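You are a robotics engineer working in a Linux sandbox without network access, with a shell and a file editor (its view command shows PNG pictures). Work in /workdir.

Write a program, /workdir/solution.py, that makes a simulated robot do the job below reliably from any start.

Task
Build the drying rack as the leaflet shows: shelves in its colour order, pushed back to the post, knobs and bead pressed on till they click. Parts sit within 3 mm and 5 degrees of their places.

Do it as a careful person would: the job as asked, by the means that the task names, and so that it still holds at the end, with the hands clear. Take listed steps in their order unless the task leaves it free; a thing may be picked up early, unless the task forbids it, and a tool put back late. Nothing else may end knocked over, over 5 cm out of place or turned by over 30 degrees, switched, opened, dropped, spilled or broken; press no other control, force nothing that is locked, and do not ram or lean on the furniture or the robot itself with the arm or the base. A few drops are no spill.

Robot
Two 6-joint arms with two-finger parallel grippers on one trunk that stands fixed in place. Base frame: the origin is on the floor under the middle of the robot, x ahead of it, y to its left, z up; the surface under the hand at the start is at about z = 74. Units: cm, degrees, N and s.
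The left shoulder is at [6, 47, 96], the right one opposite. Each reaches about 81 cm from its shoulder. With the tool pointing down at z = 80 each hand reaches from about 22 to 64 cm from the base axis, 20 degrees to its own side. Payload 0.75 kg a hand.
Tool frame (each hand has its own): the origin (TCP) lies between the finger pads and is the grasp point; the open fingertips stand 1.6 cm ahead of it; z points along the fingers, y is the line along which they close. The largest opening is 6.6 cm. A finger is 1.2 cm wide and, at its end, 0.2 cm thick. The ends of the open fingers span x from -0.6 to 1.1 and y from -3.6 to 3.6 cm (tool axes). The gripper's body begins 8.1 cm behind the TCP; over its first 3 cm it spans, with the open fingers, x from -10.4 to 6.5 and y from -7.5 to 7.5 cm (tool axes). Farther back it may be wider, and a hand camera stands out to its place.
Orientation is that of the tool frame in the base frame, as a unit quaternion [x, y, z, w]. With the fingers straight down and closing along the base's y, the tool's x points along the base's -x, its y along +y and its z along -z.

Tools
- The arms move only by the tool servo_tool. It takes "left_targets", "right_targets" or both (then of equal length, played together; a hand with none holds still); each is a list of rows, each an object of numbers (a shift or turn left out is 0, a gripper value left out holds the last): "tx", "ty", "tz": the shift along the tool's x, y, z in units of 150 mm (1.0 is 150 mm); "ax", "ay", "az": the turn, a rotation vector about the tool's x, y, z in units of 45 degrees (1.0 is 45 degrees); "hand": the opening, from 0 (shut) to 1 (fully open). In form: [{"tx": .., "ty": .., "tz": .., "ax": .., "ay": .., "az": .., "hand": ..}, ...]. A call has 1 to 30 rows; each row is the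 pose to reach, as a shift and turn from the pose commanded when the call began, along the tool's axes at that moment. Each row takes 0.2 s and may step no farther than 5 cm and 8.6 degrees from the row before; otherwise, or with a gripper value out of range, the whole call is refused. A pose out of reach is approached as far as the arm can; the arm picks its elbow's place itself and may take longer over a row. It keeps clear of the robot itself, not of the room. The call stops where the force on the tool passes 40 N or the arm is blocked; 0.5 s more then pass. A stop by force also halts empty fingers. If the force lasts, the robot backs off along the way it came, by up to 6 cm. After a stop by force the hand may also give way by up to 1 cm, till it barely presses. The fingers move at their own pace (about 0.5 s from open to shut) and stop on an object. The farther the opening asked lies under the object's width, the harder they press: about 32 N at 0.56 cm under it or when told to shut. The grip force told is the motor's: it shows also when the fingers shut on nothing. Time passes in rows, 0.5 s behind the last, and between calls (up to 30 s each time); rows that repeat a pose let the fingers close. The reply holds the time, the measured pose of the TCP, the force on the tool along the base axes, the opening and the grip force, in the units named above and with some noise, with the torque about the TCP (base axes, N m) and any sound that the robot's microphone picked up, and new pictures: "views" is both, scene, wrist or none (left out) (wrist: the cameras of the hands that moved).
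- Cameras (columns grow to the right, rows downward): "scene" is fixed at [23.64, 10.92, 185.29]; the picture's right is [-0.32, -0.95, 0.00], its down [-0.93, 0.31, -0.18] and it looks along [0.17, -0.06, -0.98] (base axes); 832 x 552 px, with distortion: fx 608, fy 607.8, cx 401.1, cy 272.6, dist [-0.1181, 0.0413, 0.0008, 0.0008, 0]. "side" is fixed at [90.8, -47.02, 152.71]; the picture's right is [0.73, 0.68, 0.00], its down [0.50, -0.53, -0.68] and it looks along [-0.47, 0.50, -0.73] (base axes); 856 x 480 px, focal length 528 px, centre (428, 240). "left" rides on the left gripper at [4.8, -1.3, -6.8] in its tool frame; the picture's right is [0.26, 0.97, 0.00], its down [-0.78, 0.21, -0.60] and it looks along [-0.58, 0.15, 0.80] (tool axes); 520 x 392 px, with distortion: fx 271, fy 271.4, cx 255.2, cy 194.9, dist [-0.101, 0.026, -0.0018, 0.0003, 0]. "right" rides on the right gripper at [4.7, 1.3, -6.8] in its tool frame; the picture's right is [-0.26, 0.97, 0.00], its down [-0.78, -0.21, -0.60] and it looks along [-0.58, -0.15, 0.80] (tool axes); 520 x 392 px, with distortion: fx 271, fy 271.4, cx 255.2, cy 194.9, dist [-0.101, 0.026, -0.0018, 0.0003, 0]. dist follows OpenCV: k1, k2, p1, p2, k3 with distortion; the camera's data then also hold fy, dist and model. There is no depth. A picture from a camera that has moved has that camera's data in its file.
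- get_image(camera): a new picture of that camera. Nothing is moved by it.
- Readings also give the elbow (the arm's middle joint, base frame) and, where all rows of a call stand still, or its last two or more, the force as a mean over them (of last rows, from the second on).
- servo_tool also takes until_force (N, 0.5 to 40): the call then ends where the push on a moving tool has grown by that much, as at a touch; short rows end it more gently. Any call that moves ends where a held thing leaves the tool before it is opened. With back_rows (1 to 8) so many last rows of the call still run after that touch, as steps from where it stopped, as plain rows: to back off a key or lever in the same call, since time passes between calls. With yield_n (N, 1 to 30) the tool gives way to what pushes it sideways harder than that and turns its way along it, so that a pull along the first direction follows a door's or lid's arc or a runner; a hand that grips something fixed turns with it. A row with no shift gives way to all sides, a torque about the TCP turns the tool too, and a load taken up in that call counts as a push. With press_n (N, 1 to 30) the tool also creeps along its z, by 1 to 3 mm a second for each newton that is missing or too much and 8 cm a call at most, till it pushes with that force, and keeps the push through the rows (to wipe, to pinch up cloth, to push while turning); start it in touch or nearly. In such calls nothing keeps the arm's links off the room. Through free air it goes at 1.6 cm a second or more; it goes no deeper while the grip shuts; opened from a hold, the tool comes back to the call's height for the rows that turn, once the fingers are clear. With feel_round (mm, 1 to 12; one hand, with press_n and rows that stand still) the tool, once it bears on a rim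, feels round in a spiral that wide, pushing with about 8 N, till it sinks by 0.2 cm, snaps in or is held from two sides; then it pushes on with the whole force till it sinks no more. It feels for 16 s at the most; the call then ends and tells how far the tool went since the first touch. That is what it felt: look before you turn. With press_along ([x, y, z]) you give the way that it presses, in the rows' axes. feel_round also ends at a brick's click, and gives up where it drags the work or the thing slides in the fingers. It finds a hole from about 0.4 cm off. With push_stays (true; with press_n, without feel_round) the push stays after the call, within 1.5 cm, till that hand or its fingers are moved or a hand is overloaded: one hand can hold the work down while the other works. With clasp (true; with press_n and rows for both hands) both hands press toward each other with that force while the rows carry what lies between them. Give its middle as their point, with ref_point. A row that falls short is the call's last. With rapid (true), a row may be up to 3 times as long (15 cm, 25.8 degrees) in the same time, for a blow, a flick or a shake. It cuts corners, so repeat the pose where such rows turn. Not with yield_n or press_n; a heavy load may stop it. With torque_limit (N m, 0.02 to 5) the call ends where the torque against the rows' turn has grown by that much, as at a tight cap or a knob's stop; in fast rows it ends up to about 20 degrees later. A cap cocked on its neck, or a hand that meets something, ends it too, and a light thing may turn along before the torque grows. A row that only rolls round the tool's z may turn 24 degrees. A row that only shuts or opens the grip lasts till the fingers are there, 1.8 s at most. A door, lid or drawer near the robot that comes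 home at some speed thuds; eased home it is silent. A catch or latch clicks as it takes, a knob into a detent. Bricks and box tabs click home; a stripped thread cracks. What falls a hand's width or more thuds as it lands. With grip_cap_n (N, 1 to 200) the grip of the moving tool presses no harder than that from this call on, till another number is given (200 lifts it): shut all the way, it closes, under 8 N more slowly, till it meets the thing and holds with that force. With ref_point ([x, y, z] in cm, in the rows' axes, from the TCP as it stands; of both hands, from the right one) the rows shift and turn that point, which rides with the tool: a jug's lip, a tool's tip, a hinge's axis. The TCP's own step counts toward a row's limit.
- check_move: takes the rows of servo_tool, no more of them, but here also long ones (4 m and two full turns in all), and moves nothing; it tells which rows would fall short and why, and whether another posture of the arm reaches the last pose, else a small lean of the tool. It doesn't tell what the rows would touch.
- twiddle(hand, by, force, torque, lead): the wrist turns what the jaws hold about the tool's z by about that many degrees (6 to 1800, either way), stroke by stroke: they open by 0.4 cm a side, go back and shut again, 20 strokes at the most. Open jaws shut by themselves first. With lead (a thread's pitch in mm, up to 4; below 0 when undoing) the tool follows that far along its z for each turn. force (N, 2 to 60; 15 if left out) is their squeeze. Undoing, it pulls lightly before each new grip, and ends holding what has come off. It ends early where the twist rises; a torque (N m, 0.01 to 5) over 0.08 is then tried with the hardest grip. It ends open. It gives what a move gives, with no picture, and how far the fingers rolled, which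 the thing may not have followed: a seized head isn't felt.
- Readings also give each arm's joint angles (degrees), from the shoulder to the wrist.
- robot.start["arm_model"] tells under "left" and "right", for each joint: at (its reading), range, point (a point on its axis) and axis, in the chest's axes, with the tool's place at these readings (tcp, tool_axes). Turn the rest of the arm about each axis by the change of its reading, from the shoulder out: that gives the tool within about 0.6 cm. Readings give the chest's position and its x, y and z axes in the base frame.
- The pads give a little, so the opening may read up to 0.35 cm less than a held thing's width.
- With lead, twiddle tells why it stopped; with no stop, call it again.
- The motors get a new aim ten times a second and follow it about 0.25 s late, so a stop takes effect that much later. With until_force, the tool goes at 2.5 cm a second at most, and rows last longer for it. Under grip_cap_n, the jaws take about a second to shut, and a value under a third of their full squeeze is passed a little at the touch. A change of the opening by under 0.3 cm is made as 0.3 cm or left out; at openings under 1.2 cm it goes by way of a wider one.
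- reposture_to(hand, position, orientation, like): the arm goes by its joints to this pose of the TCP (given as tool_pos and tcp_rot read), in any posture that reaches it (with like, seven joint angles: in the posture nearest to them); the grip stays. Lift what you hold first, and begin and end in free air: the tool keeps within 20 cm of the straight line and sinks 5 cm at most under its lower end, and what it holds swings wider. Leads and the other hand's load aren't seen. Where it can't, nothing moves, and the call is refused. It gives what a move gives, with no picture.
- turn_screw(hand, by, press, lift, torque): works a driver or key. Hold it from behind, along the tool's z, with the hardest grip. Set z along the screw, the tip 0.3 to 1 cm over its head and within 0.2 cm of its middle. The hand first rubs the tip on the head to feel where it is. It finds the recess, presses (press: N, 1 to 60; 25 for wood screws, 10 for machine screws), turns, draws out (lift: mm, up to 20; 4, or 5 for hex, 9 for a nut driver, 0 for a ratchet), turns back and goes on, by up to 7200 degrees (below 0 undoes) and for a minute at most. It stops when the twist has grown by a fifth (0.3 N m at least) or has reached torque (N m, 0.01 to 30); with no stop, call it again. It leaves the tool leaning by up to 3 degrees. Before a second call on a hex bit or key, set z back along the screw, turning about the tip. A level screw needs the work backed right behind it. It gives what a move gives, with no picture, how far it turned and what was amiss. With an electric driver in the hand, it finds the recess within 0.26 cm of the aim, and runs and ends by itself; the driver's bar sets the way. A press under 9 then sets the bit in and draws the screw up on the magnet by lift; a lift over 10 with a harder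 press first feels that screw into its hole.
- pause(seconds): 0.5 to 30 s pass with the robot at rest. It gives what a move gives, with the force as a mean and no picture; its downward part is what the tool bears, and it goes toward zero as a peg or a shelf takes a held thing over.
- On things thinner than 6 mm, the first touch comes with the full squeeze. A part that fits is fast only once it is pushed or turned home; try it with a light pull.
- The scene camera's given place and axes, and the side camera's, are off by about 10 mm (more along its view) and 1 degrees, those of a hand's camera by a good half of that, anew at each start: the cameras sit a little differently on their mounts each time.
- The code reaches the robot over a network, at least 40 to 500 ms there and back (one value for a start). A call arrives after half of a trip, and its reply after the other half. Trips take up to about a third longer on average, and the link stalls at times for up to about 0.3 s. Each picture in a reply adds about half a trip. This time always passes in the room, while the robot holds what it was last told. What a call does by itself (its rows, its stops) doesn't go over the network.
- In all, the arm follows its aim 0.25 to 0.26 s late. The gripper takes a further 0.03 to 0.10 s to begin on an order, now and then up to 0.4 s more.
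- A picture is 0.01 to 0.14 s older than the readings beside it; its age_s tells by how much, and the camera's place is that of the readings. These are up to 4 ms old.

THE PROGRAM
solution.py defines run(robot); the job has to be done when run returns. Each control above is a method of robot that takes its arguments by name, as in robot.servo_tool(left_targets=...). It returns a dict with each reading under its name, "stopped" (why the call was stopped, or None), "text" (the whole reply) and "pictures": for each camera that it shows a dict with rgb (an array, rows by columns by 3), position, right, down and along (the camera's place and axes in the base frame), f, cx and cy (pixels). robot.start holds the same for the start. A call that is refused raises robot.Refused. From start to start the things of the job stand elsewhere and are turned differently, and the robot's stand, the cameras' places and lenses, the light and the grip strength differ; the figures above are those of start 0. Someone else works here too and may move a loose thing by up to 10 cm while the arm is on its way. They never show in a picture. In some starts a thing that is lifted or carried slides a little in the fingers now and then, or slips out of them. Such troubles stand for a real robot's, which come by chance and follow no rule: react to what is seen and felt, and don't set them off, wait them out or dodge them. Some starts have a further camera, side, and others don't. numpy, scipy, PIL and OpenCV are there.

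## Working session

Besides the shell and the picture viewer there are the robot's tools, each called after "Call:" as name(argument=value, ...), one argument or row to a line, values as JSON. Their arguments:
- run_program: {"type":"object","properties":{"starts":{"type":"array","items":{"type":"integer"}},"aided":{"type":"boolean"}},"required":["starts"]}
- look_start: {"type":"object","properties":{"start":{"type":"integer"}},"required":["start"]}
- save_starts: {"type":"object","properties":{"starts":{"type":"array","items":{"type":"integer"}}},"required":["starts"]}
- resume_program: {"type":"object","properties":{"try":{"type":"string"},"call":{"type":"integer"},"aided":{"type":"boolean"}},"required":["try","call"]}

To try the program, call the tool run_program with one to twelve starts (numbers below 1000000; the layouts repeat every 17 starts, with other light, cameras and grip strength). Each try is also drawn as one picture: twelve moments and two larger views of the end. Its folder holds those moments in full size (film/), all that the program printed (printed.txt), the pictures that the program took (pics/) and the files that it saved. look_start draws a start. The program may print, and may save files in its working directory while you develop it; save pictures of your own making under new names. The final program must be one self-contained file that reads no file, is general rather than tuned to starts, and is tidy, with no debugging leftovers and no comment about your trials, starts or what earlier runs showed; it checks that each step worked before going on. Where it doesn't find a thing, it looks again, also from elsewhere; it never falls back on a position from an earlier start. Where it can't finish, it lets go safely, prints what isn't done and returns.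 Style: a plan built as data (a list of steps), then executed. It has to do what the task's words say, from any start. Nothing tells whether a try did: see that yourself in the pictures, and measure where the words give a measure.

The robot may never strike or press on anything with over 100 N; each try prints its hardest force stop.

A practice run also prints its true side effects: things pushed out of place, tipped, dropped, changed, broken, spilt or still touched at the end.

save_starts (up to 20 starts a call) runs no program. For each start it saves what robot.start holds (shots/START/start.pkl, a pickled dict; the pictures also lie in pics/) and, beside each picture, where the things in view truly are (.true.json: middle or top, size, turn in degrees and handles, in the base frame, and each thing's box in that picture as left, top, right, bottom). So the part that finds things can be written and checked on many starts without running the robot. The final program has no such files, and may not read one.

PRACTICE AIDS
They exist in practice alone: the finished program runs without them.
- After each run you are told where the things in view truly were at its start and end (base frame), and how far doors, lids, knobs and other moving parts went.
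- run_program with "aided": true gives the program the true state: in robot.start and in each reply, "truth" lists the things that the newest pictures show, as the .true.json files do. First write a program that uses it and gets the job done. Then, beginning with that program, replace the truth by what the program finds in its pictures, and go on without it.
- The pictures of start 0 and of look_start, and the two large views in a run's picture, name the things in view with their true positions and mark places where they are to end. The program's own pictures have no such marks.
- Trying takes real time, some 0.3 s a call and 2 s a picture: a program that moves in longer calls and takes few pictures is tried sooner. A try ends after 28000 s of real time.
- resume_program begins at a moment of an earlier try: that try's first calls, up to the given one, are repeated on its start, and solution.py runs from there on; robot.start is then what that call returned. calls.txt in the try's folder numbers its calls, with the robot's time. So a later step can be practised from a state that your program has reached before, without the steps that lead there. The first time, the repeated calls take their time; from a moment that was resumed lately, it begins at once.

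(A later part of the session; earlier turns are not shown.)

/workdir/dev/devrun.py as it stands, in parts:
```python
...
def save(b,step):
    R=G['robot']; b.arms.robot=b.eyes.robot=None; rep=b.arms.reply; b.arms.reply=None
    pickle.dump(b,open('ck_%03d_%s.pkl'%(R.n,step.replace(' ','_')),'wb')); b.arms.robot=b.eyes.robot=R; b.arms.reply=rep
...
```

Call:
run_program(
  starts=[186,187,188,189,190,191,192,193,194,195,196,197],
)

```text
start 186: the program ran to its end; ended at 1308 s after 928 calls; force stops 0; side effects: none; picture: runs/062_start186/film.png
truly, at the start (base frame, cm): rack base middle [44.8, -3.0, 75.0], turned -174.0 degrees; side panel middle [54.0, 38.1, 85.4], turned -90.0 degrees; side panel middle [54.2, -43.7, 85.4], turned 91.0 degrees; stop post middle [50.5, 14.5, 82.1], turned -90.0 degrees; yoke middle [56.8, -29.5, 76.0], turned -89.0 degrees; handle rod middle [57.1, 22.9, 76.1], turned 0.0 degrees; slatted shelf middle [37.8, 17.5, 75.5], turned 57.0 degrees; slatted shelf middle [38.1, -43.8, 75.5], turned -159.0 degrees; slatted shelf middle [38.3, 35.4, 75.5], turned -93.0 degrees; slatted shelf middle [37.1, -24.5, 75.5], turned -89.0 degrees; end bead middle [50.0, -20.1, 75.7], turned -179.0 degrees; shelf knob middle [63.2, 13.3, 74.9], turned 30.0 degrees; shelf knob middle [58.5, -18.5, 75.5], turned 19.0 degrees; shelf knob middle [63.3, 33.7, 74.9], turned -82.0 degrees; shelf knob middle [50.1, -38.3, 75.5], turned 144.0 degrees; rack board middle [44.0, 26.0, 75.1], turned -90.0 degrees
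truly, at the end (base frame, cm): rack base middle [45.5, -1.4, 75.0], turned -82.0 degrees; side panel middle [44.0, 4.1, 85.1], turned -82.0 degrees; side panel middle [45.5, -7.2, 85.1], turned 98.0 degrees; stop post middle [51.1, -0.6, 81.7], turned -133.0 degrees; yoke middle [44.8, -1.5, 91.4], turned -82.0 degrees; handle rod middle [44.7, -1.4, 94.1], turned 8.0 degrees; slatted shelf middle [42.5, -1.9, 78.1], turned -82.0 degrees; slatted shelf middle [42.6, -1.8, 81.6], turned -83.0 degrees; slatted shelf middle [42.6, -1.8, 85.1], turned -83.0 degrees; slatted shelf middle [42.6, -1.8, 88.6], turned -83.0 degrees; end bead middle [45.9, -9.5, 94.1], turned -172.0 degrees; shelf knob middle [36.0, -2.8, 79.0], turned 77.0 degrees; shelf knob middle [36.1, -2.6, 82.5], turned -63.0 degrees; shelf knob middle [36.1, -2.6, 86.0], turned -133.0 degrees; shelf knob middle [36.2, -2.6, 89.5], turned -27.0 degrees
The rack is built.

start 187: the program ran to its end; ended at 1144 s after 890 calls; force stops 0; side effects: none; picture: runs/062_start187/film.png
truly, at the start (base frame, cm): rack base middle [51.2, 2.3, 75.0], turned -22.0 degrees; side panel middle [54.0, 43.1, 85.4], turned -90.0 degrees; side panel middle [51.9, -39.0, 85.4], turned 87.0 degrees; stop post middle [50.5, 19.5, 82.1], turned -90.0 degrees; yoke middle [55.4, -25.1, 76.0], turned -93.0 degrees; handle rod middle [57.1, 27.9, 76.1], turned 0.0 degrees; slatted shelf middle [40.0, 20.5, 75.5], turned 95.0 degrees; slatted shelf middle [35.4, -33.3, 75.5], turned -93.0 degrees; slatted shelf middle [37.3, 48.2, 75.4], turned 90.0 degrees; slatted shelf middle [36.2, -18.8, 75.5], turned -93.0 degrees; end bead middle [49.3, -15.3, 75.7], turned 177.0 degrees; shelf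 knob middle [61.6, 16.3, 75.2], turned 131.0 degrees; shelf knob middle [46.6, -10.9, 75.3], turned -178.0 degrees; shelf knob middle [63.3, 24.3, 74.9], turned 24.0 degrees; shelf knob middle [48.2, -27.5, 75.5], turned -37.0 degrees; rack board middle [42.6, -26.4, 75.1], turned -93.0 degrees
truly, at the end (base frame, cm): rack base middle [45.3, 2.2, 75.0], turned -81.0 degrees; side panel middle [43.7, 7.8, 85.1], turned -81.0 degrees; side panel middle [45.4, -3.5, 85.1], turned 99.0 degrees; stop post middle [50.9, 3.1, 81.7], turned -131.0 degrees; yoke middle [44.6, 2.1, 91.4], turned -81.0 degrees; handle rod middle [44.5, 2.3, 94.1], turned 9.0 degrees; slatted shelf middle [42.3, 1.7, 78.1], turned -80.0 degrees; slatted shelf middle [42.4, 1.7, 81.6], turned -81.0 degrees; slatted shelf middle [42.3, 1.8, 85.1], turned -82.0 degrees; slatted shelf middle [42.4, 1.9, 88.6], turned -81.0 degrees; end bead middle [45.8, -5.8, 94.1], turned -171.0 degrees; shelf knob middle [35.8, 0.6, 79.0], turned 158.0 degrees; shelf knob middle [35.9, 0.7, 82.5], turned 57.0 degrees; shelf knob middle [35.9, 0.9, 86.0], turned 37.0 degrees; shelf knob middle [36.0, 0.8, 89.5], turned 165.0 degrees
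set the base straight: the base is not where it was
The rack is built.

start 188: the program ran to its end; ended at 1481 s after 837 calls; force stops 0; side effects: none; picture: runs/062_start188/film.png
truly, at the start (base frame, cm): rack base middle [48.2, 3.7, 75.0], turned 75.0 degrees; side panel middle [49.0, 43.1, 85.4], turned -90.0 degrees; side panel middle [49.0, -39.1, 85.4], turned 90.0 degrees; stop post middle [45.5, 19.5, 82.1], turned -90.0 degrees; yoke middle [51.8, -25.0, 76.0], turned -90.0 degrees; handle rod middle [52.1, 27.9, 76.1], turned 0.0 degrees; slatted shelf middle [32.2, 23.7, 75.5], turned -90.0 degrees; slatted shelf middle [32.2, -34.3, 75.5], turned -90.0 degrees; slatted shelf middle [32.2, 38.3, 75.5], turned -90.0 degrees; slatted shelf middle [32.2, -19.7, 75.5], turned -90.0 degrees; end bead middle [45.1, -15.5, 75.7], turned -180.0 degrees; shelf knob middle [47.4, 39.1, 75.5], turned 27.0 degrees; shelf knob middle [35.4, -8.8, 74.9], turned 170.0 degrees; shelf knob middle [56.5, 22.7, 75.2], turned -134.0 degrees; shelf knob middle [35.9, -44.3, 74.9], turned 0.0 degrees; rack board middle [39.0, 31.0, 75.1], turned -90.0 degrees
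truly, at the end (base frame, cm): rack base middle [46.1, 4.0, 75.0], turned -70.0 degrees; side panel middle [43.4, 9.1, 85.1], turned -70.0 degrees; side panel middle [47.3, -1.7, 85.1], turned 110.0 degrees; stop post middle [51.4, 5.9, 81.7], turned -124.0 degrees; yoke middle [45.3, 3.7, 91.4], turned -70.0 degrees; handle rod middle [45.2, 3.9, 94.1], turned 20.0 degrees; slatted shelf middle [43.3, 2.9, 78.1], turned -70.0 degrees; slatted shelf middle [43.1, 2.8, 81.6], turned -70.0 degrees; slatted shelf middle [43.3, 2.9, 85.1], turned -70.0 degrees; slatted shelf middle [43.3, 3.0, 88.6], turned -70.0 degrees; end bead middle [48.0, -3.8, 94.1], turned -160.0 degrees; shelf knob middle [37.1, 0.7, 79.0], turned 176.0 degrees; shelf knob middle [37.0, 0.6, 82.5], turned 162.0 degrees; shelf knob middle [37.1, 0.7, 86.0], turned -172.0 degrees; shelf knob middle [37.2, 0.8, 89.5], turned -127.0 degrees; rack board middle [38.9, -27.0, 75.1], turned -90.0 degrees
The rack is built.

start 189: the program ran to its end; ended at 1278 s after 901 calls; force stops 0; side effects: none; picture: runs/062_start189/film.png
truly, at the start (base frame, cm): rack base middle [44.8, 6.2, 75.0], turned 25.0 degrees; side panel middle [54.0, 48.1, 85.4], turned -90.0 degrees; side panel middle [54.0, -34.1, 85.4], turned 90.0 degrees; stop post middle [50.5, 24.5, 82.1], turned -90.0 degrees; yoke middle [56.8, -20.0, 76.0], turned -90.0 degrees; handle rod middle [57.1, 32.9, 76.1], turned 0.0 degrees; slatted shelf middle [37.2, 28.7, 75.5], turned -90.0 degrees; slatted shelf middle [37.2, -29.3, 75.5], turned -90.0 degrees; slatted shelf middle [37.0, 47.7, 75.5], turned -29.0 degrees; slatted shelf middle [37.2, -14.7, 75.5], turned -90.0 degrees; end bead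 middle [50.1, -10.5, 75.7], turned -180.0 degrees; shelf knob middle [62.2, 39.1, 75.0], turned 90.0 degrees; shelf knob middle [50.0, -18.0, 75.5], turned 90.0 degrees; shelf knob middle [51.4, 39.9, 75.5], turned -62.0 degrees; shelf knob middle [48.9, -23.8, 75.5], turned 118.0 degrees; rack board middle [44.0, -22.0, 75.1], turned -90.0 degrees
truly, at the end (base frame, cm): rack base middle [44.9, 5.0, 75.0], turned -84.0 degrees; side panel middle [43.5, 10.6, 85.1], turned -84.0 degrees; side panel middle [44.8, -0.7, 85.1], turned 96.0 degrees; stop post middle [50.6, 5.6, 81.7], turned -162.0 degrees; yoke middle [44.1, 4.9, 91.4], turned -84.0 degrees; handle rod middle [44.1, 5.1, 94.1], turned 6.0 degrees; slatted shelf middle [41.9, 4.8, 78.1], turned -84.0 degrees; slatted shelf middle [42.0, 4.7, 81.6], turned -84.0 degrees; slatted shelf middle [42.0, 4.7, 85.1], turned -83.0 degrees; slatted shelf middle [41.9, 4.8, 88.6], turned -84.0 degrees; end bead middle [45.0, -3.0, 94.1], turned 6.0 degrees; shelf knob middle [35.5, 4.0, 79.0], turned 114.0 degrees; shelf knob middle [35.5, 4.0, 82.5], turned 171.0 degrees; shelf knob middle [35.5, 4.0, 86.0], turned -116.0 degrees; shelf knob middle [35.4, 4.1, 89.5], turned -124.0 degrees
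The rack is built.

start 190: the program ran to its end; ended at 1339 s after 883 calls; force stops 0; side effects: none; picture: runs/062_start190/film.png
truly, at the start (base frame, cm): rack base middle [46.5, 12.6, 75.0], turned 178.0 degrees; side panel middle [54.0, 53.1, 85.4], turned -90.0 degrees; side panel middle [54.0, -29.1, 85.4], turned 90.0 degrees; stop post middle [50.5, 29.5, 82.1], turned -90.0 degrees; yoke middle [56.8, -15.0, 76.0], turned -90.0 degrees; handle rod middle [57.1, 37.9, 76.1], turned 0.0 degrees; slatted shelf middle [37.2, 33.7, 75.5], turned -90.0 degrees; slatted shelf middle [37.2, -24.3, 75.5], turned -90.0 degrees; slatted shelf middle [36.0, 56.8, 75.5], turned 91.0 degrees; slatted shelf middle [36.6, -4.9, 75.5], turned -178.0 degrees; end bead middle [50.1, -5.5, 75.7], turned -180.0 degrees; shelf knob middle [63.2, 36.9, 74.9], turned 53.0 degrees; shelf knob middle [53.9, -1.3, 75.3], turned -67.0 degrees; shelf knob middle [77.0, 51.4, 74.9], turned -135.0 degrees; shelf knob middle [55.1, -34.6, 74.9], turned 7.0 degrees; rack board middle [44.0, -17.0, 75.1], turned -90.0 degrees
truly, at the end (base frame, cm): rack base middle [44.5, 8.9, 75.0], turned -85.0 degrees; side panel middle [43.2, 14.5, 85.1], turned -85.0 degrees; side panel middle [44.3, 3.2, 85.1], turned 95.0 degrees; stop post middle [50.2, 9.4, 81.7], turned 81.0 degrees; yoke middle [43.8, 8.8, 91.4], turned -85.0 degrees; handle rod middle [43.7, 9.0, 94.1], turned 5.0 degrees; slatted shelf middle [41.5, 8.7, 78.1], turned -86.0 degrees; slatted shelf middle [41.6, 8.6, 81.6], turned -84.0 degrees; slatted shelf middle [41.5, 8.6, 85.1], turned -85.0 degrees; slatted shelf middle [41.7, 8.6, 88.6], turned -84.0 degrees; end bead middle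 [44.5, 0.8, 94.1], turned -175.0 degrees; shelf knob middle [35.0, 8.1, 79.0], turned 85.0 degrees; shelf knob middle [35.2, 8.0, 82.5], turned -120.0 degrees; shelf knob middle [35.0, 8.0, 86.0], turned -113.0 degrees; shelf knob middle [35.2, 7.9, 89.5], turned 90.0 degrees
slide shelf 4 in: the red shelf is not where it was
The rack is built.

start 191: the program ran to its end; ended at 1475 s after 1035 calls; force stops 0; side effects: none; picture: runs/062_start191/film.png
truly, at the start (base frame, cm): rack base middle [40.5, 7.6, 75.0], turned 22.0 degrees; side panel middle [49.0, 48.1, 85.4], turned -90.0 degrees; side panel middle [49.0, -34.1, 85.4], turned 90.0 degrees; stop post middle [45.5, 24.5, 82.1], turned -90.0 degrees; yoke middle [51.8, -20.0, 76.0], turned -90.0 degrees; handle rod middle [52.1, 32.9, 76.1], turned 0.0 degrees; slatted shelf middle [32.2, 28.7, 75.5], turned -90.0 degrees; slatted shelf middle [34.0, -40.3, 75.4], turned -23.0 degrees; slatted shelf middle [29.5, 52.5, 75.5], turned 176.0 degrees; slatted shelf middle [28.5, -13.2, 75.5], turned -4.0 degrees; end bead middle [45.2, -10.5, 75.7], turned -180.0 degrees; shelf knob middle [63.3, 38.9, 74.9], turned 38.0 degrees; shelf knob middle [37.7, -19.1, 75.5], turned 104.0 degrees; shelf knob middle [68.9, 32.5, 74.9], turned 83.0 degrees; shelf knob middle [31.0, -28.2, 75.5], turned 166.0 degrees; rack board middle [39.0, 36.0, 75.1], turned -90.0 degrees
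truly, at the end (base frame, cm): rack base middle [45.5, 5.2, 75.0], turned -69.0 degrees; side panel middle [42.7, 10.2, 85.1], turned -69.0 degrees; side panel middle [46.8, -0.4, 85.1], turned 111.0 degrees; stop post middle [50.8, 7.2, 81.7], turned -125.0 degrees; yoke middle [44.8, 4.9, 91.5], turned 111.0 degrees; handle rod middle [44.7, 5.0, 94.1], turned 21.0 degrees; slatted shelf middle [42.7, 4.1, 78.1], turned -68.0 degrees; slatted shelf middle [42.7, 4.1, 81.6], turned -68.0 degrees; slatted shelf middle [42.6, 4.0, 85.1], turned -68.0 degrees; slatted shelf middle [42.7, 4.1, 88.6], turned -69.0 degrees; end bead middle [47.7, -2.7, 94.1], turned -159.0 degrees; shelf knob middle [36.7, 1.7, 79.0], turned 123.0 degrees; shelf knob middle [36.6, 1.6, 82.5], turned -11.0 degrees; shelf knob middle [36.6, 1.6, 86.0], turned 135.0 degrees; shelf knob middle [36.7, 1.7, 89.5], turned 15.0 degrees; rack board middle [39.0, -22.0, 75.1], turned -90.0 degrees
fit the yoke: the yoke cannot be seen in the fingers
press the bead on: the bead does not go in
press the bead on: out of the right arm's reach
The rack is built.

start 192: the program ran to its end; ended at 1323 s after 1050 calls; force stops 0; side effects: none; picture: runs/062_start192/film.png
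truly, at the start (base frame, cm): rack base middle [46.0, -8.6, 75.0], turned -116.0 degrees; side panel middle [53.6, 32.9, 85.4], turned -88.0 degrees; side panel middle [54.0, -49.1, 85.4], turned 90.0 degrees; stop post middle [50.8, 9.2, 82.1], turned -88.0 degrees; yoke middle [56.8, -35.0, 76.0], turned -90.0 degrees; handle rod middle [57.1, 17.8, 76.1], turned 2.0 degrees; slatted shelf middle [37.4, 13.1, 75.5], turned -88.0 degrees; slatted shelf middle [40.1, -48.3, 75.5], turned -176.0 degrees; slatted shelf middle [37.3, 31.8, 75.5], turned -95.0 degrees; slatted shelf middle [37.2, -29.7, 75.5], turned -90.0 degrees; end bead middle [50.2, -25.5, 75.7], turned -180.0 degrees; shelf knob middle [51.5, 26.5, 75.5], turned 163.0 degrees; shelf knob middle [55.0, -22.8, 75.5], turned -125.0 degrees; shelf knob middle [67.2, 24.3, 74.9], turned -119.0 degrees; shelf knob middle [53.3, -54.0, 74.9], turned 22.0 degrees; rack board middle [44.0, -37.0, 75.1], turned -90.0 degrees
truly, at the end (base frame, cm): rack base middle [47.3, -10.6, 75.0], turned -88.0 degrees; side panel middle [46.4, -4.9, 85.1], turned -88.0 degrees; side panel middle [46.8, -16.4, 85.1], turned 92.0 degrees; stop post middle [53.1, -10.5, 81.7], turned -9.0 degrees; yoke middle [46.6, -10.7, 91.4], turned 92.0 degrees; handle rod middle [46.5, -10.4, 94.1], turned 2.0 degrees; slatted shelf middle [44.4, -10.7, 78.2], turned -88.0 degrees; slatted shelf middle [44.4, -10.7, 81.7], turned -89.0 degrees; slatted shelf middle [44.5, -10.7, 85.2], turned -89.0 degrees; slatted shelf middle [44.5, -10.6, 88.7], turned -88.0 degrees; end bead middle [46.8, -18.6, 94.1], turned 2.0 degrees; shelf knob middle [37.9, -10.9, 79.0], turned 111.0 degrees; shelf knob middle [37.9, -10.8,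 82.5], turned 133.0 degrees; shelf knob middle [37.9, -10.8, 86.0], turned -144.0 degrees; shelf knob middle [38.0, -10.8, 89.5], turned 45.0 degrees
slide shelf 3 in: the yellow shelf is not where it was
The rack is built.

start 193: the program ran to its end; ended at 1256 s after 842 calls; force stops 0; side effects: none; picture: runs/062_start193/film.png
truly, at the start (base frame, cm): rack base middle [49.4, -9.5, 75.0], turned 179.0 degrees; side panel middle [54.0, 33.1, 85.4], turned -90.0 degrees; side panel middle [54.0, -49.1, 85.4], turned 90.0 degrees; stop post middle [50.5, 9.5, 82.1], turned -90.0 degrees; yoke middle [56.8, -35.0, 76.0], turned -90.0 degrees; handle rod middle [57.1, 17.9, 76.1], turned 0.0 degrees; slatted shelf middle [34.4, 12.5, 75.5], turned -171.0 degrees; slatted shelf middle [39.9, -53.1, 75.5], turned 176.0 degrees; slatted shelf middle [37.0, 34.0, 75.5], turned -166.0 degrees; slatted shelf middle [37.2, -29.7, 75.5], turned -90.0 degrees; end bead middle [50.1, -25.5, 75.7], turned -180.0 degrees; shelf knob middle [53.1, 21.9, 75.5], turned -84.0 degrees; shelf knob middle [34.6, -17.9, 74.9], turned 59.0 degrees; shelf knob middle [61.6, 18.5, 75.2], turned -117.0 degrees; shelf knob middle [48.4, -37.0, 75.5], turned 33.0 degrees; rack board middle [44.0, -37.0, 75.1], turned -90.0 degrees
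truly, at the end (base frame, cm): rack base middle [46.3, -6.4, 75.0], turned -89.0 degrees; side panel middle [45.4, -0.7, 85.1], turned -89.0 degrees; side panel middle [45.7, -12.1, 85.1], turned 92.0 degrees; stop post middle [52.0, -6.2, 81.7], turned -36.0 degrees; yoke middle [45.5, -6.4, 91.4], turned 91.0 degrees; handle rod middle [45.6, -6.2, 94.1], turned 2.0 degrees; slatted shelf middle [43.3, -6.4, 78.1], turned -89.0 degrees; slatted shelf middle [43.4, -6.4, 81.6], turned -89.0 degrees; slatted shelf middle [43.2, -6.4, 85.1], turned -89.0 degrees; slatted shelf middle [43.5, -6.5, 88.6], turned -87.0 degrees; end bead middle [45.8, -14.4, 94.1], turned -178.0 degrees; shelf knob middle [36.8, -6.5, 79.0], turned -159.0 degrees; shelf knob middle [36.8, -6.6, 82.5], turned -35.0 degrees; shelf knob middle [36.7, -6.5, 86.0], turned -145.0 degrees; shelf knob middle [37.0, -6.8, 89.5], turned -17.0 degrees
fit the post: the post does not go in
The rack is built.

start 194: the program ran to its end; ended at 1105 s after 837 calls; force stops 0; side effects: none; picture: runs/062_start194/film.png
truly, at the start (base frame, cm): rack base middle [54.6, -2.6, 75.0], turned -92.0 degrees; side panel middle [54.6, 39.6, 85.4], turned -88.0 degrees; side panel middle [54.0, -44.1, 85.4], turned 90.0 degrees; stop post middle [52.0, 15.9, 82.1], turned -88.0 degrees; yoke middle [56.8, -30.0, 76.0], turned -90.0 degrees; handle rod middle [58.2, 24.5, 76.1], turned 2.0 degrees; slatted shelf middle [35.2, 14.3, 75.5], turned -3.0 degrees; slatted shelf middle [38.8, -42.9, 75.5], turned -157.0 degrees; slatted shelf middle [38.6, 34.7, 75.5], turned 148.0 degrees; slatted shelf middle [37.2, -24.7, 75.5], turned -90.0 degrees; end bead middle [50.2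, -20.5, 75.7], turned -180.0 degrees; shelf knob middle [52.6, 27.7, 75.5], turned -98.0 degrees; shelf knob middle [50.3, -15.9, 75.2], turned -6.0 degrees; shelf knob middle [58.6, 36.2, 75.5], turned -66.0 degrees; shelf knob middle [50.0, -36.0, 75.5], turned 90.0 degrees; rack board middle [44.0, -32.0, 75.1], turned -90.0 degrees
truly, at the end (base frame, cm): rack base middle [45.8, -0.7, 75.0], turned -79.0 degrees; side panel middle [44.0, 4.7, 85.1], turned -80.0 degrees; side panel middle [46.1, -6.5, 85.1], turned 101.0 degrees; stop post middle [51.4, 0.4, 81.7], turned -135.0 degrees; yoke middle [45.1, -0.9, 91.4], turned -79.0 degrees; handle rod middle [45.0, -0.7, 94.1], turned 11.0 degrees; slatted shelf middle [42.8, -1.3, 78.1], turned -79.0 degrees; slatted shelf middle [42.9, -1.2, 81.6], turned -80.0 degrees; slatted shelf middle [42.9, -1.4, 85.1], turned -79.0 degrees; slatted shelf middle [42.7, -1.2, 88.6], turned -79.0 degrees; end bead middle [46.6, -8.8, 94.1], turned 11.0 degrees; shelf knob middle [36.4, -2.5, 79.0], turned 63.0 degrees; shelf knob middle [36.5, -2.3, 82.5], turned -89.0 degrees; shelf knob middle [36.5, -2.6, 86.0], turned 174.0 degrees; shelf knob middle [36.3, -2.4, 89.5], turned 164.0 degrees
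slide shelf 4 in: the red shelf is not where it was
The rack is built.

start 195: the program ran to its end; ended at 1561 s after 1024 calls; force stops 0; side effects: none; picture: runs/062_start195/film.png
truly, at the start (base frame, cm): rack base middle [47.0, 5.0, 75.0], turned 7.0 degrees; side panel middle [49.0, 48.1, 85.4], turned -90.0 degrees; side panel middle [49.0, -34.1, 85.4], turned 90.0 degrees; stop post middle [45.5, 24.5, 82.1], turned -90.0 degrees; yoke middle [51.8, -20.0, 76.0], turned -90.0 degrees; handle rod middle [52.1, 32.9, 76.1], turned 0.0 degrees; slatted shelf middle [32.2, 28.7, 75.5], turned -90.0 degrees; slatted shelf middle [32.2, -29.3, 75.5], turned -90.0 degrees; slatted shelf middle [32.2, 43.3, 75.5], turned -90.0 degrees; slatted shelf middle [32.2, -14.7, 75.5], turned -90.0 degrees; end bead middle [45.2, -10.5, 75.7], turned -180.0 degrees; shelf knob middle [56.3, 37.0, 75.2], turned 108.0 degrees; shelf knob middle [45.0, -18.0, 75.5], turned 90.0 degrees; shelf knob middle [71.3, 35.4, 74.9], turned -176.0 degrees; shelf knob middle [43.5, -21.9, 75.5], turned 147.0 degrees; rack board middle [39.0, 36.0, 75.1], turned -90.0 degrees
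truly, at the end (base frame, cm): rack base middle [44.9, 4.6, 75.0], turned -88.0 degrees; side panel middle [44.0, 10.3, 85.1], turned -88.0 degrees; side panel middle [44.4, -1.1, 85.1], turned 92.0 degrees; stop post middle [50.6, 4.8, 81.7], turned -144.0 degrees; yoke middle [44.1, 4.6, 91.4], turned -88.0 degrees; handle rod middle [44.1, 4.7, 94.1], turned 2.0 degrees; slatted shelf middle [42.0, 4.5, 78.1], turned -88.0 degrees; slatted shelf middle [41.9, 4.5, 81.6], turned -87.0 degrees; slatted shelf middle [41.9, 4.5, 85.1], turned -88.0 degrees; slatted shelf middle [41.9, 4.5, 88.6], turned -87.0 degrees; end bead middle [44.5, -3.5, 94.1], turned 2.0 degrees; shelf knob middle [35.4, 4.3, 79.0], turned 102.0 degrees; shelf knob middle [35.4, 4.2, 82.5], turned 157.0 degrees; shelf knob middle [35.4, 4.2, 86.0], turned -153.0 degrees; shelf knob middle [35.4, 4.2, 89.5], turned 73.0 degrees; rack board middle [38.9, -22.0, 75.1], turned -90.0 degrees
press knob 3 on: the yellow knob cannot be seen in the fingers
The rack is built.

start 196: the program ran to its end; ended at 1152 s after 915 calls; force stops 0; side effects: none; picture: runs/062_start196/film.png
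truly, at the start (base frame, cm): rack base middle [41.2, -5.2, 75.0], turned 16.0 degrees; side panel middle [49.0, 38.1, 85.4], turned -90.0 degrees; side panel middle [49.0, -44.1, 85.4], turned 90.0 degrees; stop post middle [45.5, 14.5, 82.1], turned -90.0 degrees; yoke middle [51.8, -30.0, 76.0], turned -90.0 degrees; handle rod middle [52.1, 22.9, 76.1], turned 0.0 degrees; slatted shelf middle [32.2, 18.7, 75.5], turned -90.0 degrees; slatted shelf middle [31.5, -40.8, 75.5], turned -166.0 degrees; slatted shelf middle [31.5, 39.2, 75.5], turned -159.0 degrees; slatted shelf middle [32.2, -24.7, 75.5], turned -90.0 degrees; end bead middle [45.1, -20.5, 75.7], turned -180.0 degrees; shelf knob middle [48.1, 29.5, 75.5], turned 117.0 degrees; shelf knob middle [43.1, -27.6, 75.5], turned -152.0 degrees; shelf knob middle [56.3, 12.9, 75.2], turned -53.0 degrees; shelf knob middle [43.1, -48.7, 74.9], turned -56.0 degrees; rack board middle [39.0, -32.0, 75.1], turned -90.0 degrees
truly, at the end (base frame, cm): rack base middle [44.3, -0.3, 75.0], turned -81.0 degrees; side panel middle [42.6, 5.2, 85.1], turned -81.0 degrees; side panel middle [44.5, -6.0, 85.1], turned 100.0 degrees; stop post middle [49.8, 0.6, 81.7], turned -137.0 degrees; yoke middle [43.5, -0.4, 91.4], turned 99.0 degrees; handle rod middle [43.5, -0.2, 94.1], turned 10.0 degrees; slatted shelf middle [41.3, -0.8, 78.1], turned -81.0 degrees; slatted shelf middle [41.2, -0.9, 81.6], turned -80.0 degrees; slatted shelf middle [41.3, -0.8, 85.1], turned -80.0 degrees; slatted shelf middle [41.3, -0.8, 88.6], turned -80.0 degrees; end bead middle [44.9, -8.3, 94.1], turned -170.0 degrees; shelf knob middle [34.9, -1.8, 79.0], turned -62.0 degrees; shelf knob middle [34.8, -2.0, 82.5],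 turned 83.0 degrees; shelf knob middle [34.9, -1.9, 86.0], turned -75.0 degrees; shelf knob middle [34.8, -1.9, 89.5], turned 73.0 degrees; rack board middle [39.0, 26.0, 75.1], turned -90.0 degrees
press knob 1 on: the blue knob is not where it was
The rack is built.

start 197: the program ran to its end; ended at 1455 s after 922 calls; force stops 0; side effects: none; picture: runs/062_start197/film.png
truly, at the start (base frame, cm): rack base middle [52.6, -4.9, 75.0], turned 10.0 degrees; side panel middle [54.0, 38.1, 85.4], turned -90.0 degrees; side panel middle [54.0, -44.1, 85.4], turned 90.0 degrees; stop post middle [50.5, 14.5, 82.1], turned -90.0 degrees; yoke middle [56.8, -30.0, 76.0], turned -90.0 degrees; handle rod middle [57.1, 22.9, 76.1], turned 0.0 degrees; slatted shelf middle [40.2, 17.3, 75.5], turned -171.0 degrees; slatted shelf middle [37.2, -39.3, 75.5], turned -90.0 degrees; slatted shelf middle [37.2, 33.3, 75.5], turned -90.0 degrees; slatted shelf middle [37.2, -24.7, 75.5], turned -90.0 degrees; end bead middle [50.1, -20.5, 75.7], turned -180.0 degrees; shelf knob middle [61.9, 33.8, 74.9], turned 72.0 degrees; shelf knob middle [64.1, -19.3, 74.9], turned 2.0 degrees; shelf knob middle [52.5, 18.4, 75.5], turned 52.0 degrees; shelf knob middle [40.4, -49.7, 74.9], turned 127.0 degrees; yellow t-shirt middle [59.1, 57.0, 77.2], its own corners (two of the hem, then the upper outer ends) [[59.5, 49.1, 74.1], [58.7, 56.3, 74.1], [68.9, 61.9, 74.1], [51.4, 51.5, 74.1]], the middle of its top edge [61.3, 65.4, 74.5], 20% lying open
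truly, at the end (base frame, cm): rack base middle [44.4, -0.6, 75.0], turned -82.0 degrees; side panel middle [42.8, 5.0, 85.1], turned -82.0 degrees; side panel middle [44.4, -6.4, 85.1], turned 98.0 degrees; stop post middle [50.0, 0.2, 81.7], turned -131.0 degrees; yoke middle [43.6, -0.7, 91.4], turned -82.0 degrees; handle rod middle [43.6, -0.5, 94.1], turned 8.0 degrees; slatted shelf middle [41.4, -1.0, 78.1], turned -82.0 degrees; slatted shelf middle [41.3, -1.1, 81.6], turned -81.0 degrees; slatted shelf middle [41.4, -1.1, 85.1], turned -82.0 degrees; slatted shelf middle [41.4, -0.9, 88.6], turned -83.0 degrees; end bead middle [44.7, -8.6, 94.1], turned -172.0 degrees; shelf knob middle [35.0, -1.9, 79.0], turned 67.0 degrees; shelf knob middle [34.9, -2.1, 82.5], turned 179.0 degrees; shelf knob middle [34.9, -2.0, 86.0], turned 79.0 degrees; shelf knob middle [34.9, -1.8, 89.5], turned 2.0 degrees
The rack is built.
```

```bash
cd /workdir && cmp solution.py runs/062_start197/solution.py && echo same; ls runs | tail -14; ls runs/062_start197 runs/062_start197/film; grep -i -c -E "thud|left the tool" runs/062_*/calls.txt; head -c 1500 runs/062_start197/calls.txt
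```

```text
same
061_start184
061_start185
062_start186
062_start187
062_start188
062_start189
062_start190
062_start191
062_start192
062_start193
062_start194
062_start195
062_start196
062_start197
runs/062_start197:
calls.txt
film
film.png
pics
printed.txt
solution.py

runs/062_start197/film:
00_0s.png
01_55s.png
02_101s.png
03_149s.png
04_235s.png
05_334s.png
06_513s.png
07_706s.png
08_870s.png
09_1017s.png
10_1256s.png
11_1455s.png
runs/062_start186/calls.txt:0
runs/062_start187/calls.txt:0
runs/062_start188/calls.txt:0
runs/062_start189/calls.txt:0
runs/062_start190/calls.txt:0
runs/062_start191/calls.txt:0
runs/062_start192/calls.txt:0
runs/062_start193/calls.txt:0
runs/062_start194/calls.txt:0
runs/062_start195/calls.txt:0
runs/062_start196/calls.txt:0
runs/062_start197/calls.txt:0
1 4.8 s servo_tool
2 7.9 s servo_tool
3 8.2 s get_image
4 17.0 s servo_tool
5 17.2 s get_image
6 20.7 s servo_tool
7 24.2 s servo_tool
8 24.5 s get_image
9 28.2 s servo_tool
10 28.5 s get_image
11 55.2 s servo_tool
12 55.5 s get_image
13 57.2 s servo_tool
14 58.8 s servo_tool
15 60.5 s servo_tool
16 61.8 s servo_tool
17 65.6 s servo_tool
18 69.4 s servo_tool
19 70.9 s servo_tool
20 71.2 s get_image
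21 72.7 s servo_tool
22 74.4 s servo_tool
23 76.5 s servo_tool
24 77.7 s servo_tool
25 78.0 s get_image
26 80.9 s servo_tool
27 81.2 s get_image
28 83.4 s servo_tool
29 84.9 s servo_tool
30 86.7 s servo_tool
31 88.0 s servo_tool
32 90.0 s servo_tool
33 90.4 s get_image
34 92.1 s servo_tool
35 92.4 s get_image
36 96.2 s servo_tool
37 101.1 s servo_tool
38 101.4 s get_image
39 102.1 s get_image
40 105.0 s servo_tool
41 105.3 s get_image
42 106.0 s get_image
43 109.5 s servo_tool
44 109.8 s get_image
45 110.4 s get_image
46 113.3 s servo_tool
47 113.6 s get_image
48 114.3 s get_image
49 116.8 s servo_tool
50 117.2 s get_image
51 117.8 s get_image
52 124.4 s servo_tool
53 124.7 s get_image
54 125.3 s get_image
55 127.6 s servo_tool
56 127.9 s get_image
57 128.7 s get_image
58 131.4 s servo_tool
59 131.7 s get_image
60 132.4 s get_image
61 133.8 s servo_tool
62 136.3 s servo_tool
63 136.7 s get_image
64 137.3 s get_image
65 141.6 s servo_tool
66 142.0 s get_image
67 143.7 s servo_tool
68 145.1 s servo_tool
69 146.3 s servo_tool
70 148.0 s servo_tool
71 149.3 s servo_tool
72 151.3 s serv
```

```bash
cd /workdir && for d in runs/062_*; do echo "== $d"; cat $d/printed.txt; done
```

```text
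== runs/062_start186
The rack is built.
== runs/062_start187
set the base straight: the base is not where it was
The rack is built.
== runs/062_start188
The rack is built.
== runs/062_start189
The rack is built.
== runs/062_start190
slide shelf 4 in: the red shelf is not where it was
The rack is built.
== runs/062_start191
fit the yoke: the yoke cannot be seen in the fingers
press the bead on: the bead does not go in
press the bead on: out of the right arm's reach
The rack is built.
== runs/062_start192
slide shelf 3 in: the yellow shelf is not where it was
The rack is built.
== runs/062_start193
fit the post: the post does not go in
The rack is built.
== runs/062_start194
slide shelf 4 in: the red shelf is not where it was
The rack is built.
== runs/062_start195
press knob 3 on: the yellow knob cannot be seen in the fingers
The rack is built.
== runs/062_start196
press knob 1 on: the blue knob is not where it was
The rack is built.
== runs/062_start197
The rack is built.
```

View /workdir/runs/062_start191/film.png

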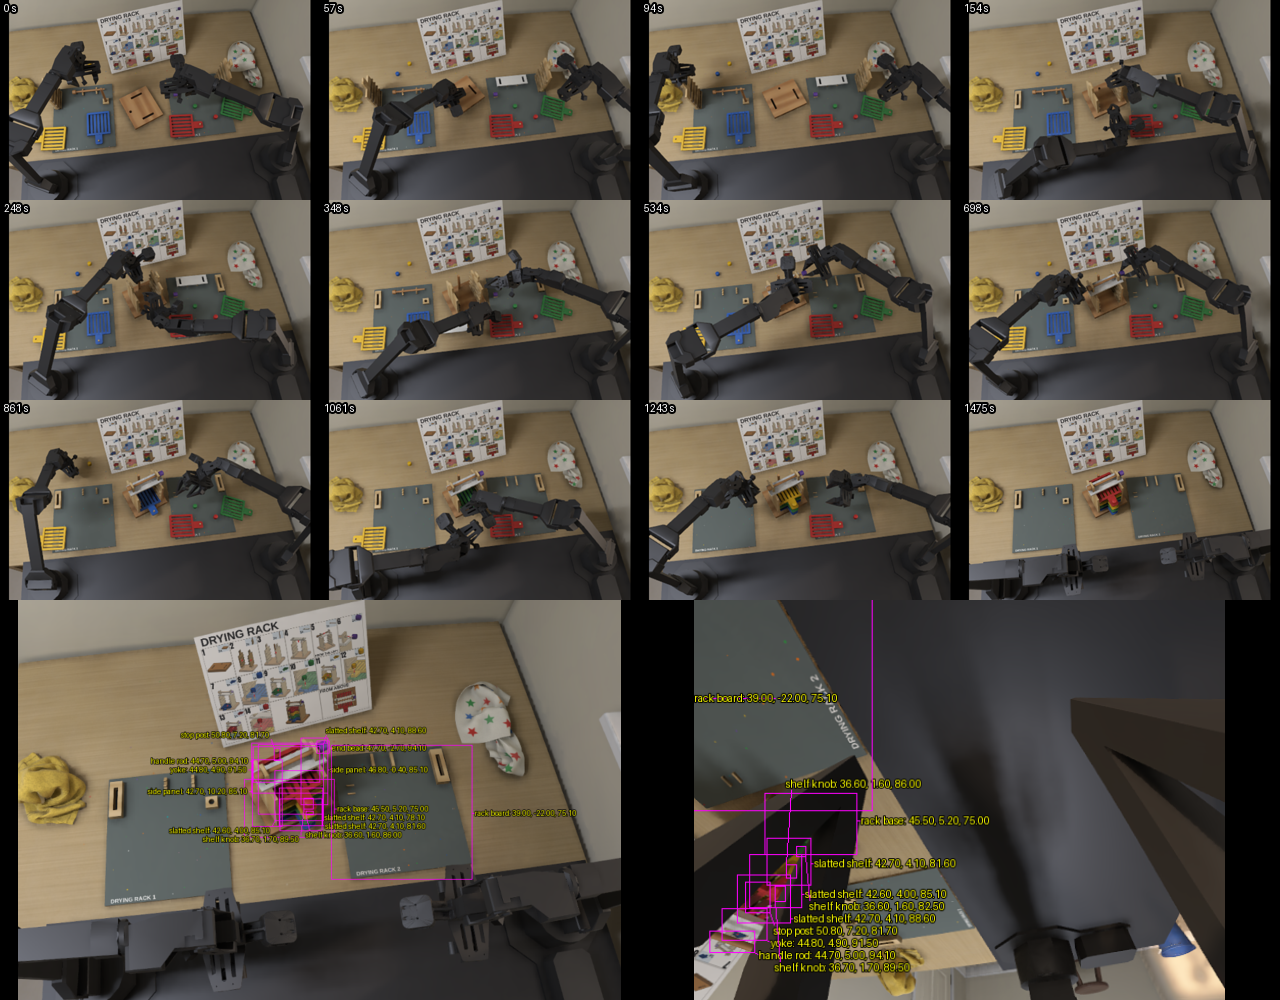

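View /workdir/runs/062_start188/film.png

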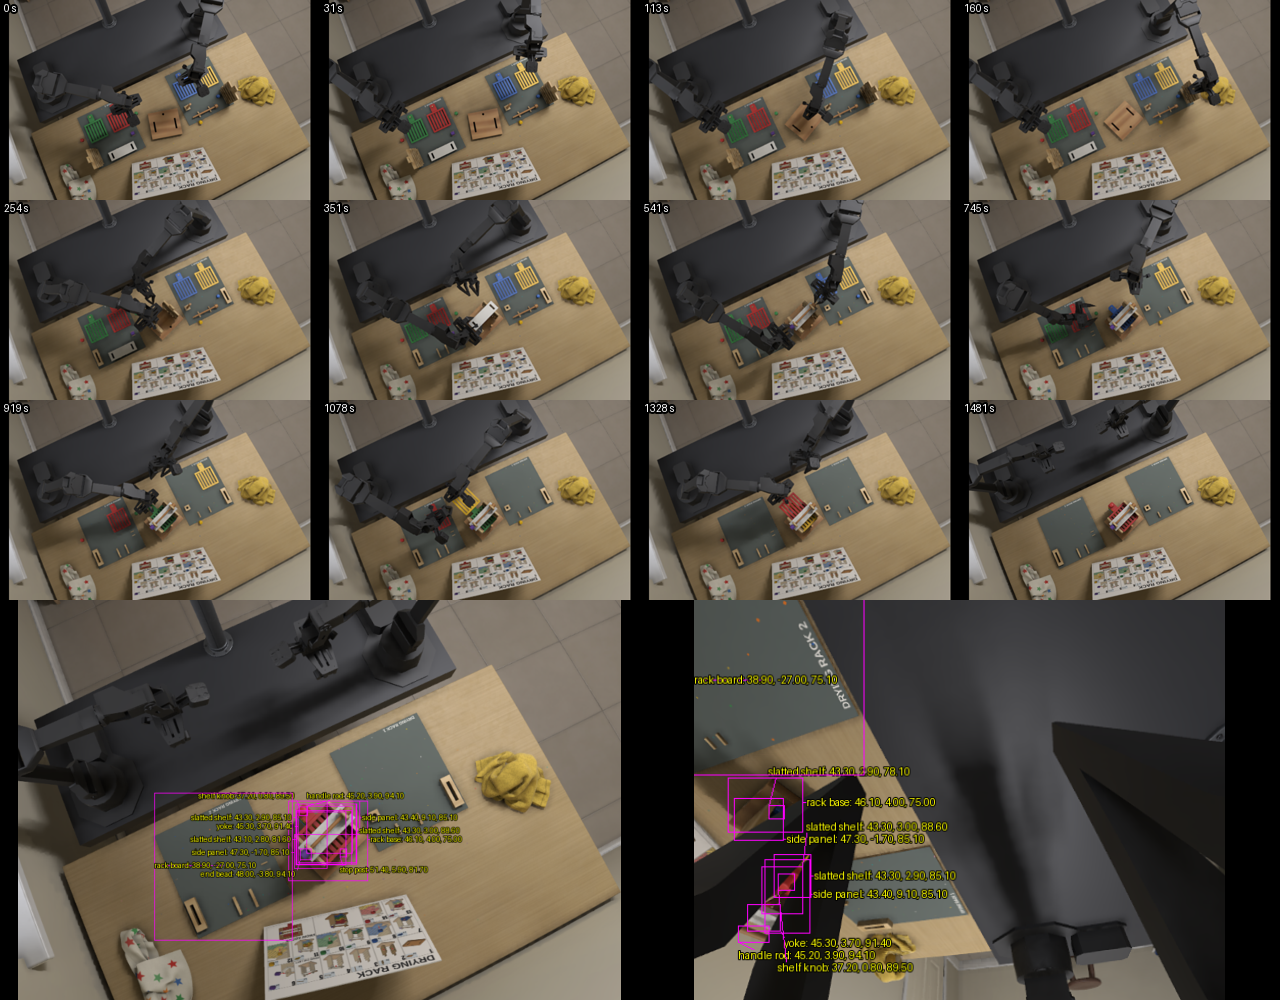

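```bash
cd /workdir && python - <<'E'
import glob
from PIL import Image, ImageDraw
ds=sorted(glob.glob('runs/062_*'))
ims=[]
for d in ds:
    f=sorted(glob.glob(d+'/film/*.png'))[-1]
    im=Image.open(f).convert('RGB'); print(d,im.size)
    ImageDraw.Draw(im).text((5,5),d[-3:],fill=(255,255,0))
    ims.append(im)
for k in range(2):
    W,H=800,540
    m=Image.new('RGB',(W*2,H*3))
    for i,im in enumerate(ims[k*6:k*6+6]):
        im=im.copy(); im.thumbnail((W,H)); m.paste(im,((i%2)*W,(i//2)*H))
    m.save(f'/tmp/final_ends_{k}.png')
E
grep -n -i -E "colour_order|ORDER|leaflet" solution.py | head -40
```

```text
runs/062_start186 (640, 400)
runs/062_start187 (640, 400)
runs/062_start188 (640, 400)
runs/062_start189 (640, 400)
runs/062_start190 (640, 400)
runs/062_start191 (640, 400)
runs/062_start192 (640, 400)
runs/062_start193 (640, 400)
runs/062_start194 (640, 400)
runs/062_start195 (640, 400)
runs/062_start196 (640, 400)
runs/062_start197 (640, 400)
499:    out = cv2.remap(image, uv, None, cv2.INTER_LINEAR, borderMode=cv2.BORDER_REPLICATE)
542:    def shows(self, P, border=3):
544:        return (P[..., 2] > 1) & (uv > border).all(-1) & (uv < self.size - 1 - border).all(-1)
885:def leaflet_kind():
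886:    """The leaflet leans on its stand, with the middle of its lower edge over the origin."""
905:         "left board": board_kind(1), "right board": board_kind(-1), "leaflet": leaflet_kind(),
1662:def sweep_leaflet(view, camera):
1663:    """The pose at which the leaflet's rim is brightest against what lies round it."""
1664:    sheet = KINDS["leaflet"].shape
1680:def colour_order(view, leaflet):
1681:    """The colours of the knobs in the leaflet's steps, whose pose in the camera's frame is given; None if unclear."""
1683:    P = apply(leaflet @ LEANING, np.array(ICONS)[:, None] + patch)
1688:    ranked = sorted((sum(scores[c][k] for k, c in enumerate(order)), order) for order in itertools.permutations(COLOURS))
2236:        if name == "leaflet":
2237:            return [(1.0, sweep_leaflet(view, eye))]
2250:                            and (not is_small(name) or n == "leaflet" or n.split()[0] == name.split()[0]))
2266:            cov = axes @ GUESSED @ axes.T * (6 if name == "leaflet" else 1)
2278:        if name in ("base", "leaflet", *BOARDS):
2280:            belief.assume(None, name, level, FLAT * (25 if name == "leaflet" else 1))
2308:        hand = name not in ("leaflet", *BOARDS) and self.approach(apply(T, shape.corners[::len(shape.corners) // 6]), 24)
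2319:        hidden = [name for name in ("leaflet", *BOARDS, "base", *[colour + " shelf" for colour in COLOURS])
2342:        return [name for name in self.things() if self.belief.parent[name] is None and name != "leaflet"
2356:    def read_leaflet(self):
2360:                T = self.belief.pose("leaflet") @ LEANING
2364:            if self.eyes.see(camera, view, "leaflet"):
2365:                order = colour_order(view, self.belief.pose("leaflet", camera + " camera"))
2366:                if order:
2367:                    return order
2368:        raise Trouble("the leaflet cannot be read")
2543:    """The steps of the leaflet."""
2550:    def take_order(self):
2551:        """Give each shelf the seat that the leaflet shows it in."""
2552:        self.colours = self.read_leaflet()
2581:        total, base, order, away = 0.0, self.base_at(place), list(self.seats), self.in_the_way(place)
2585:            done = ["base"] + order[:order.index(name)]
3356:    Step("read the leaflet", Worker.take_order),
```

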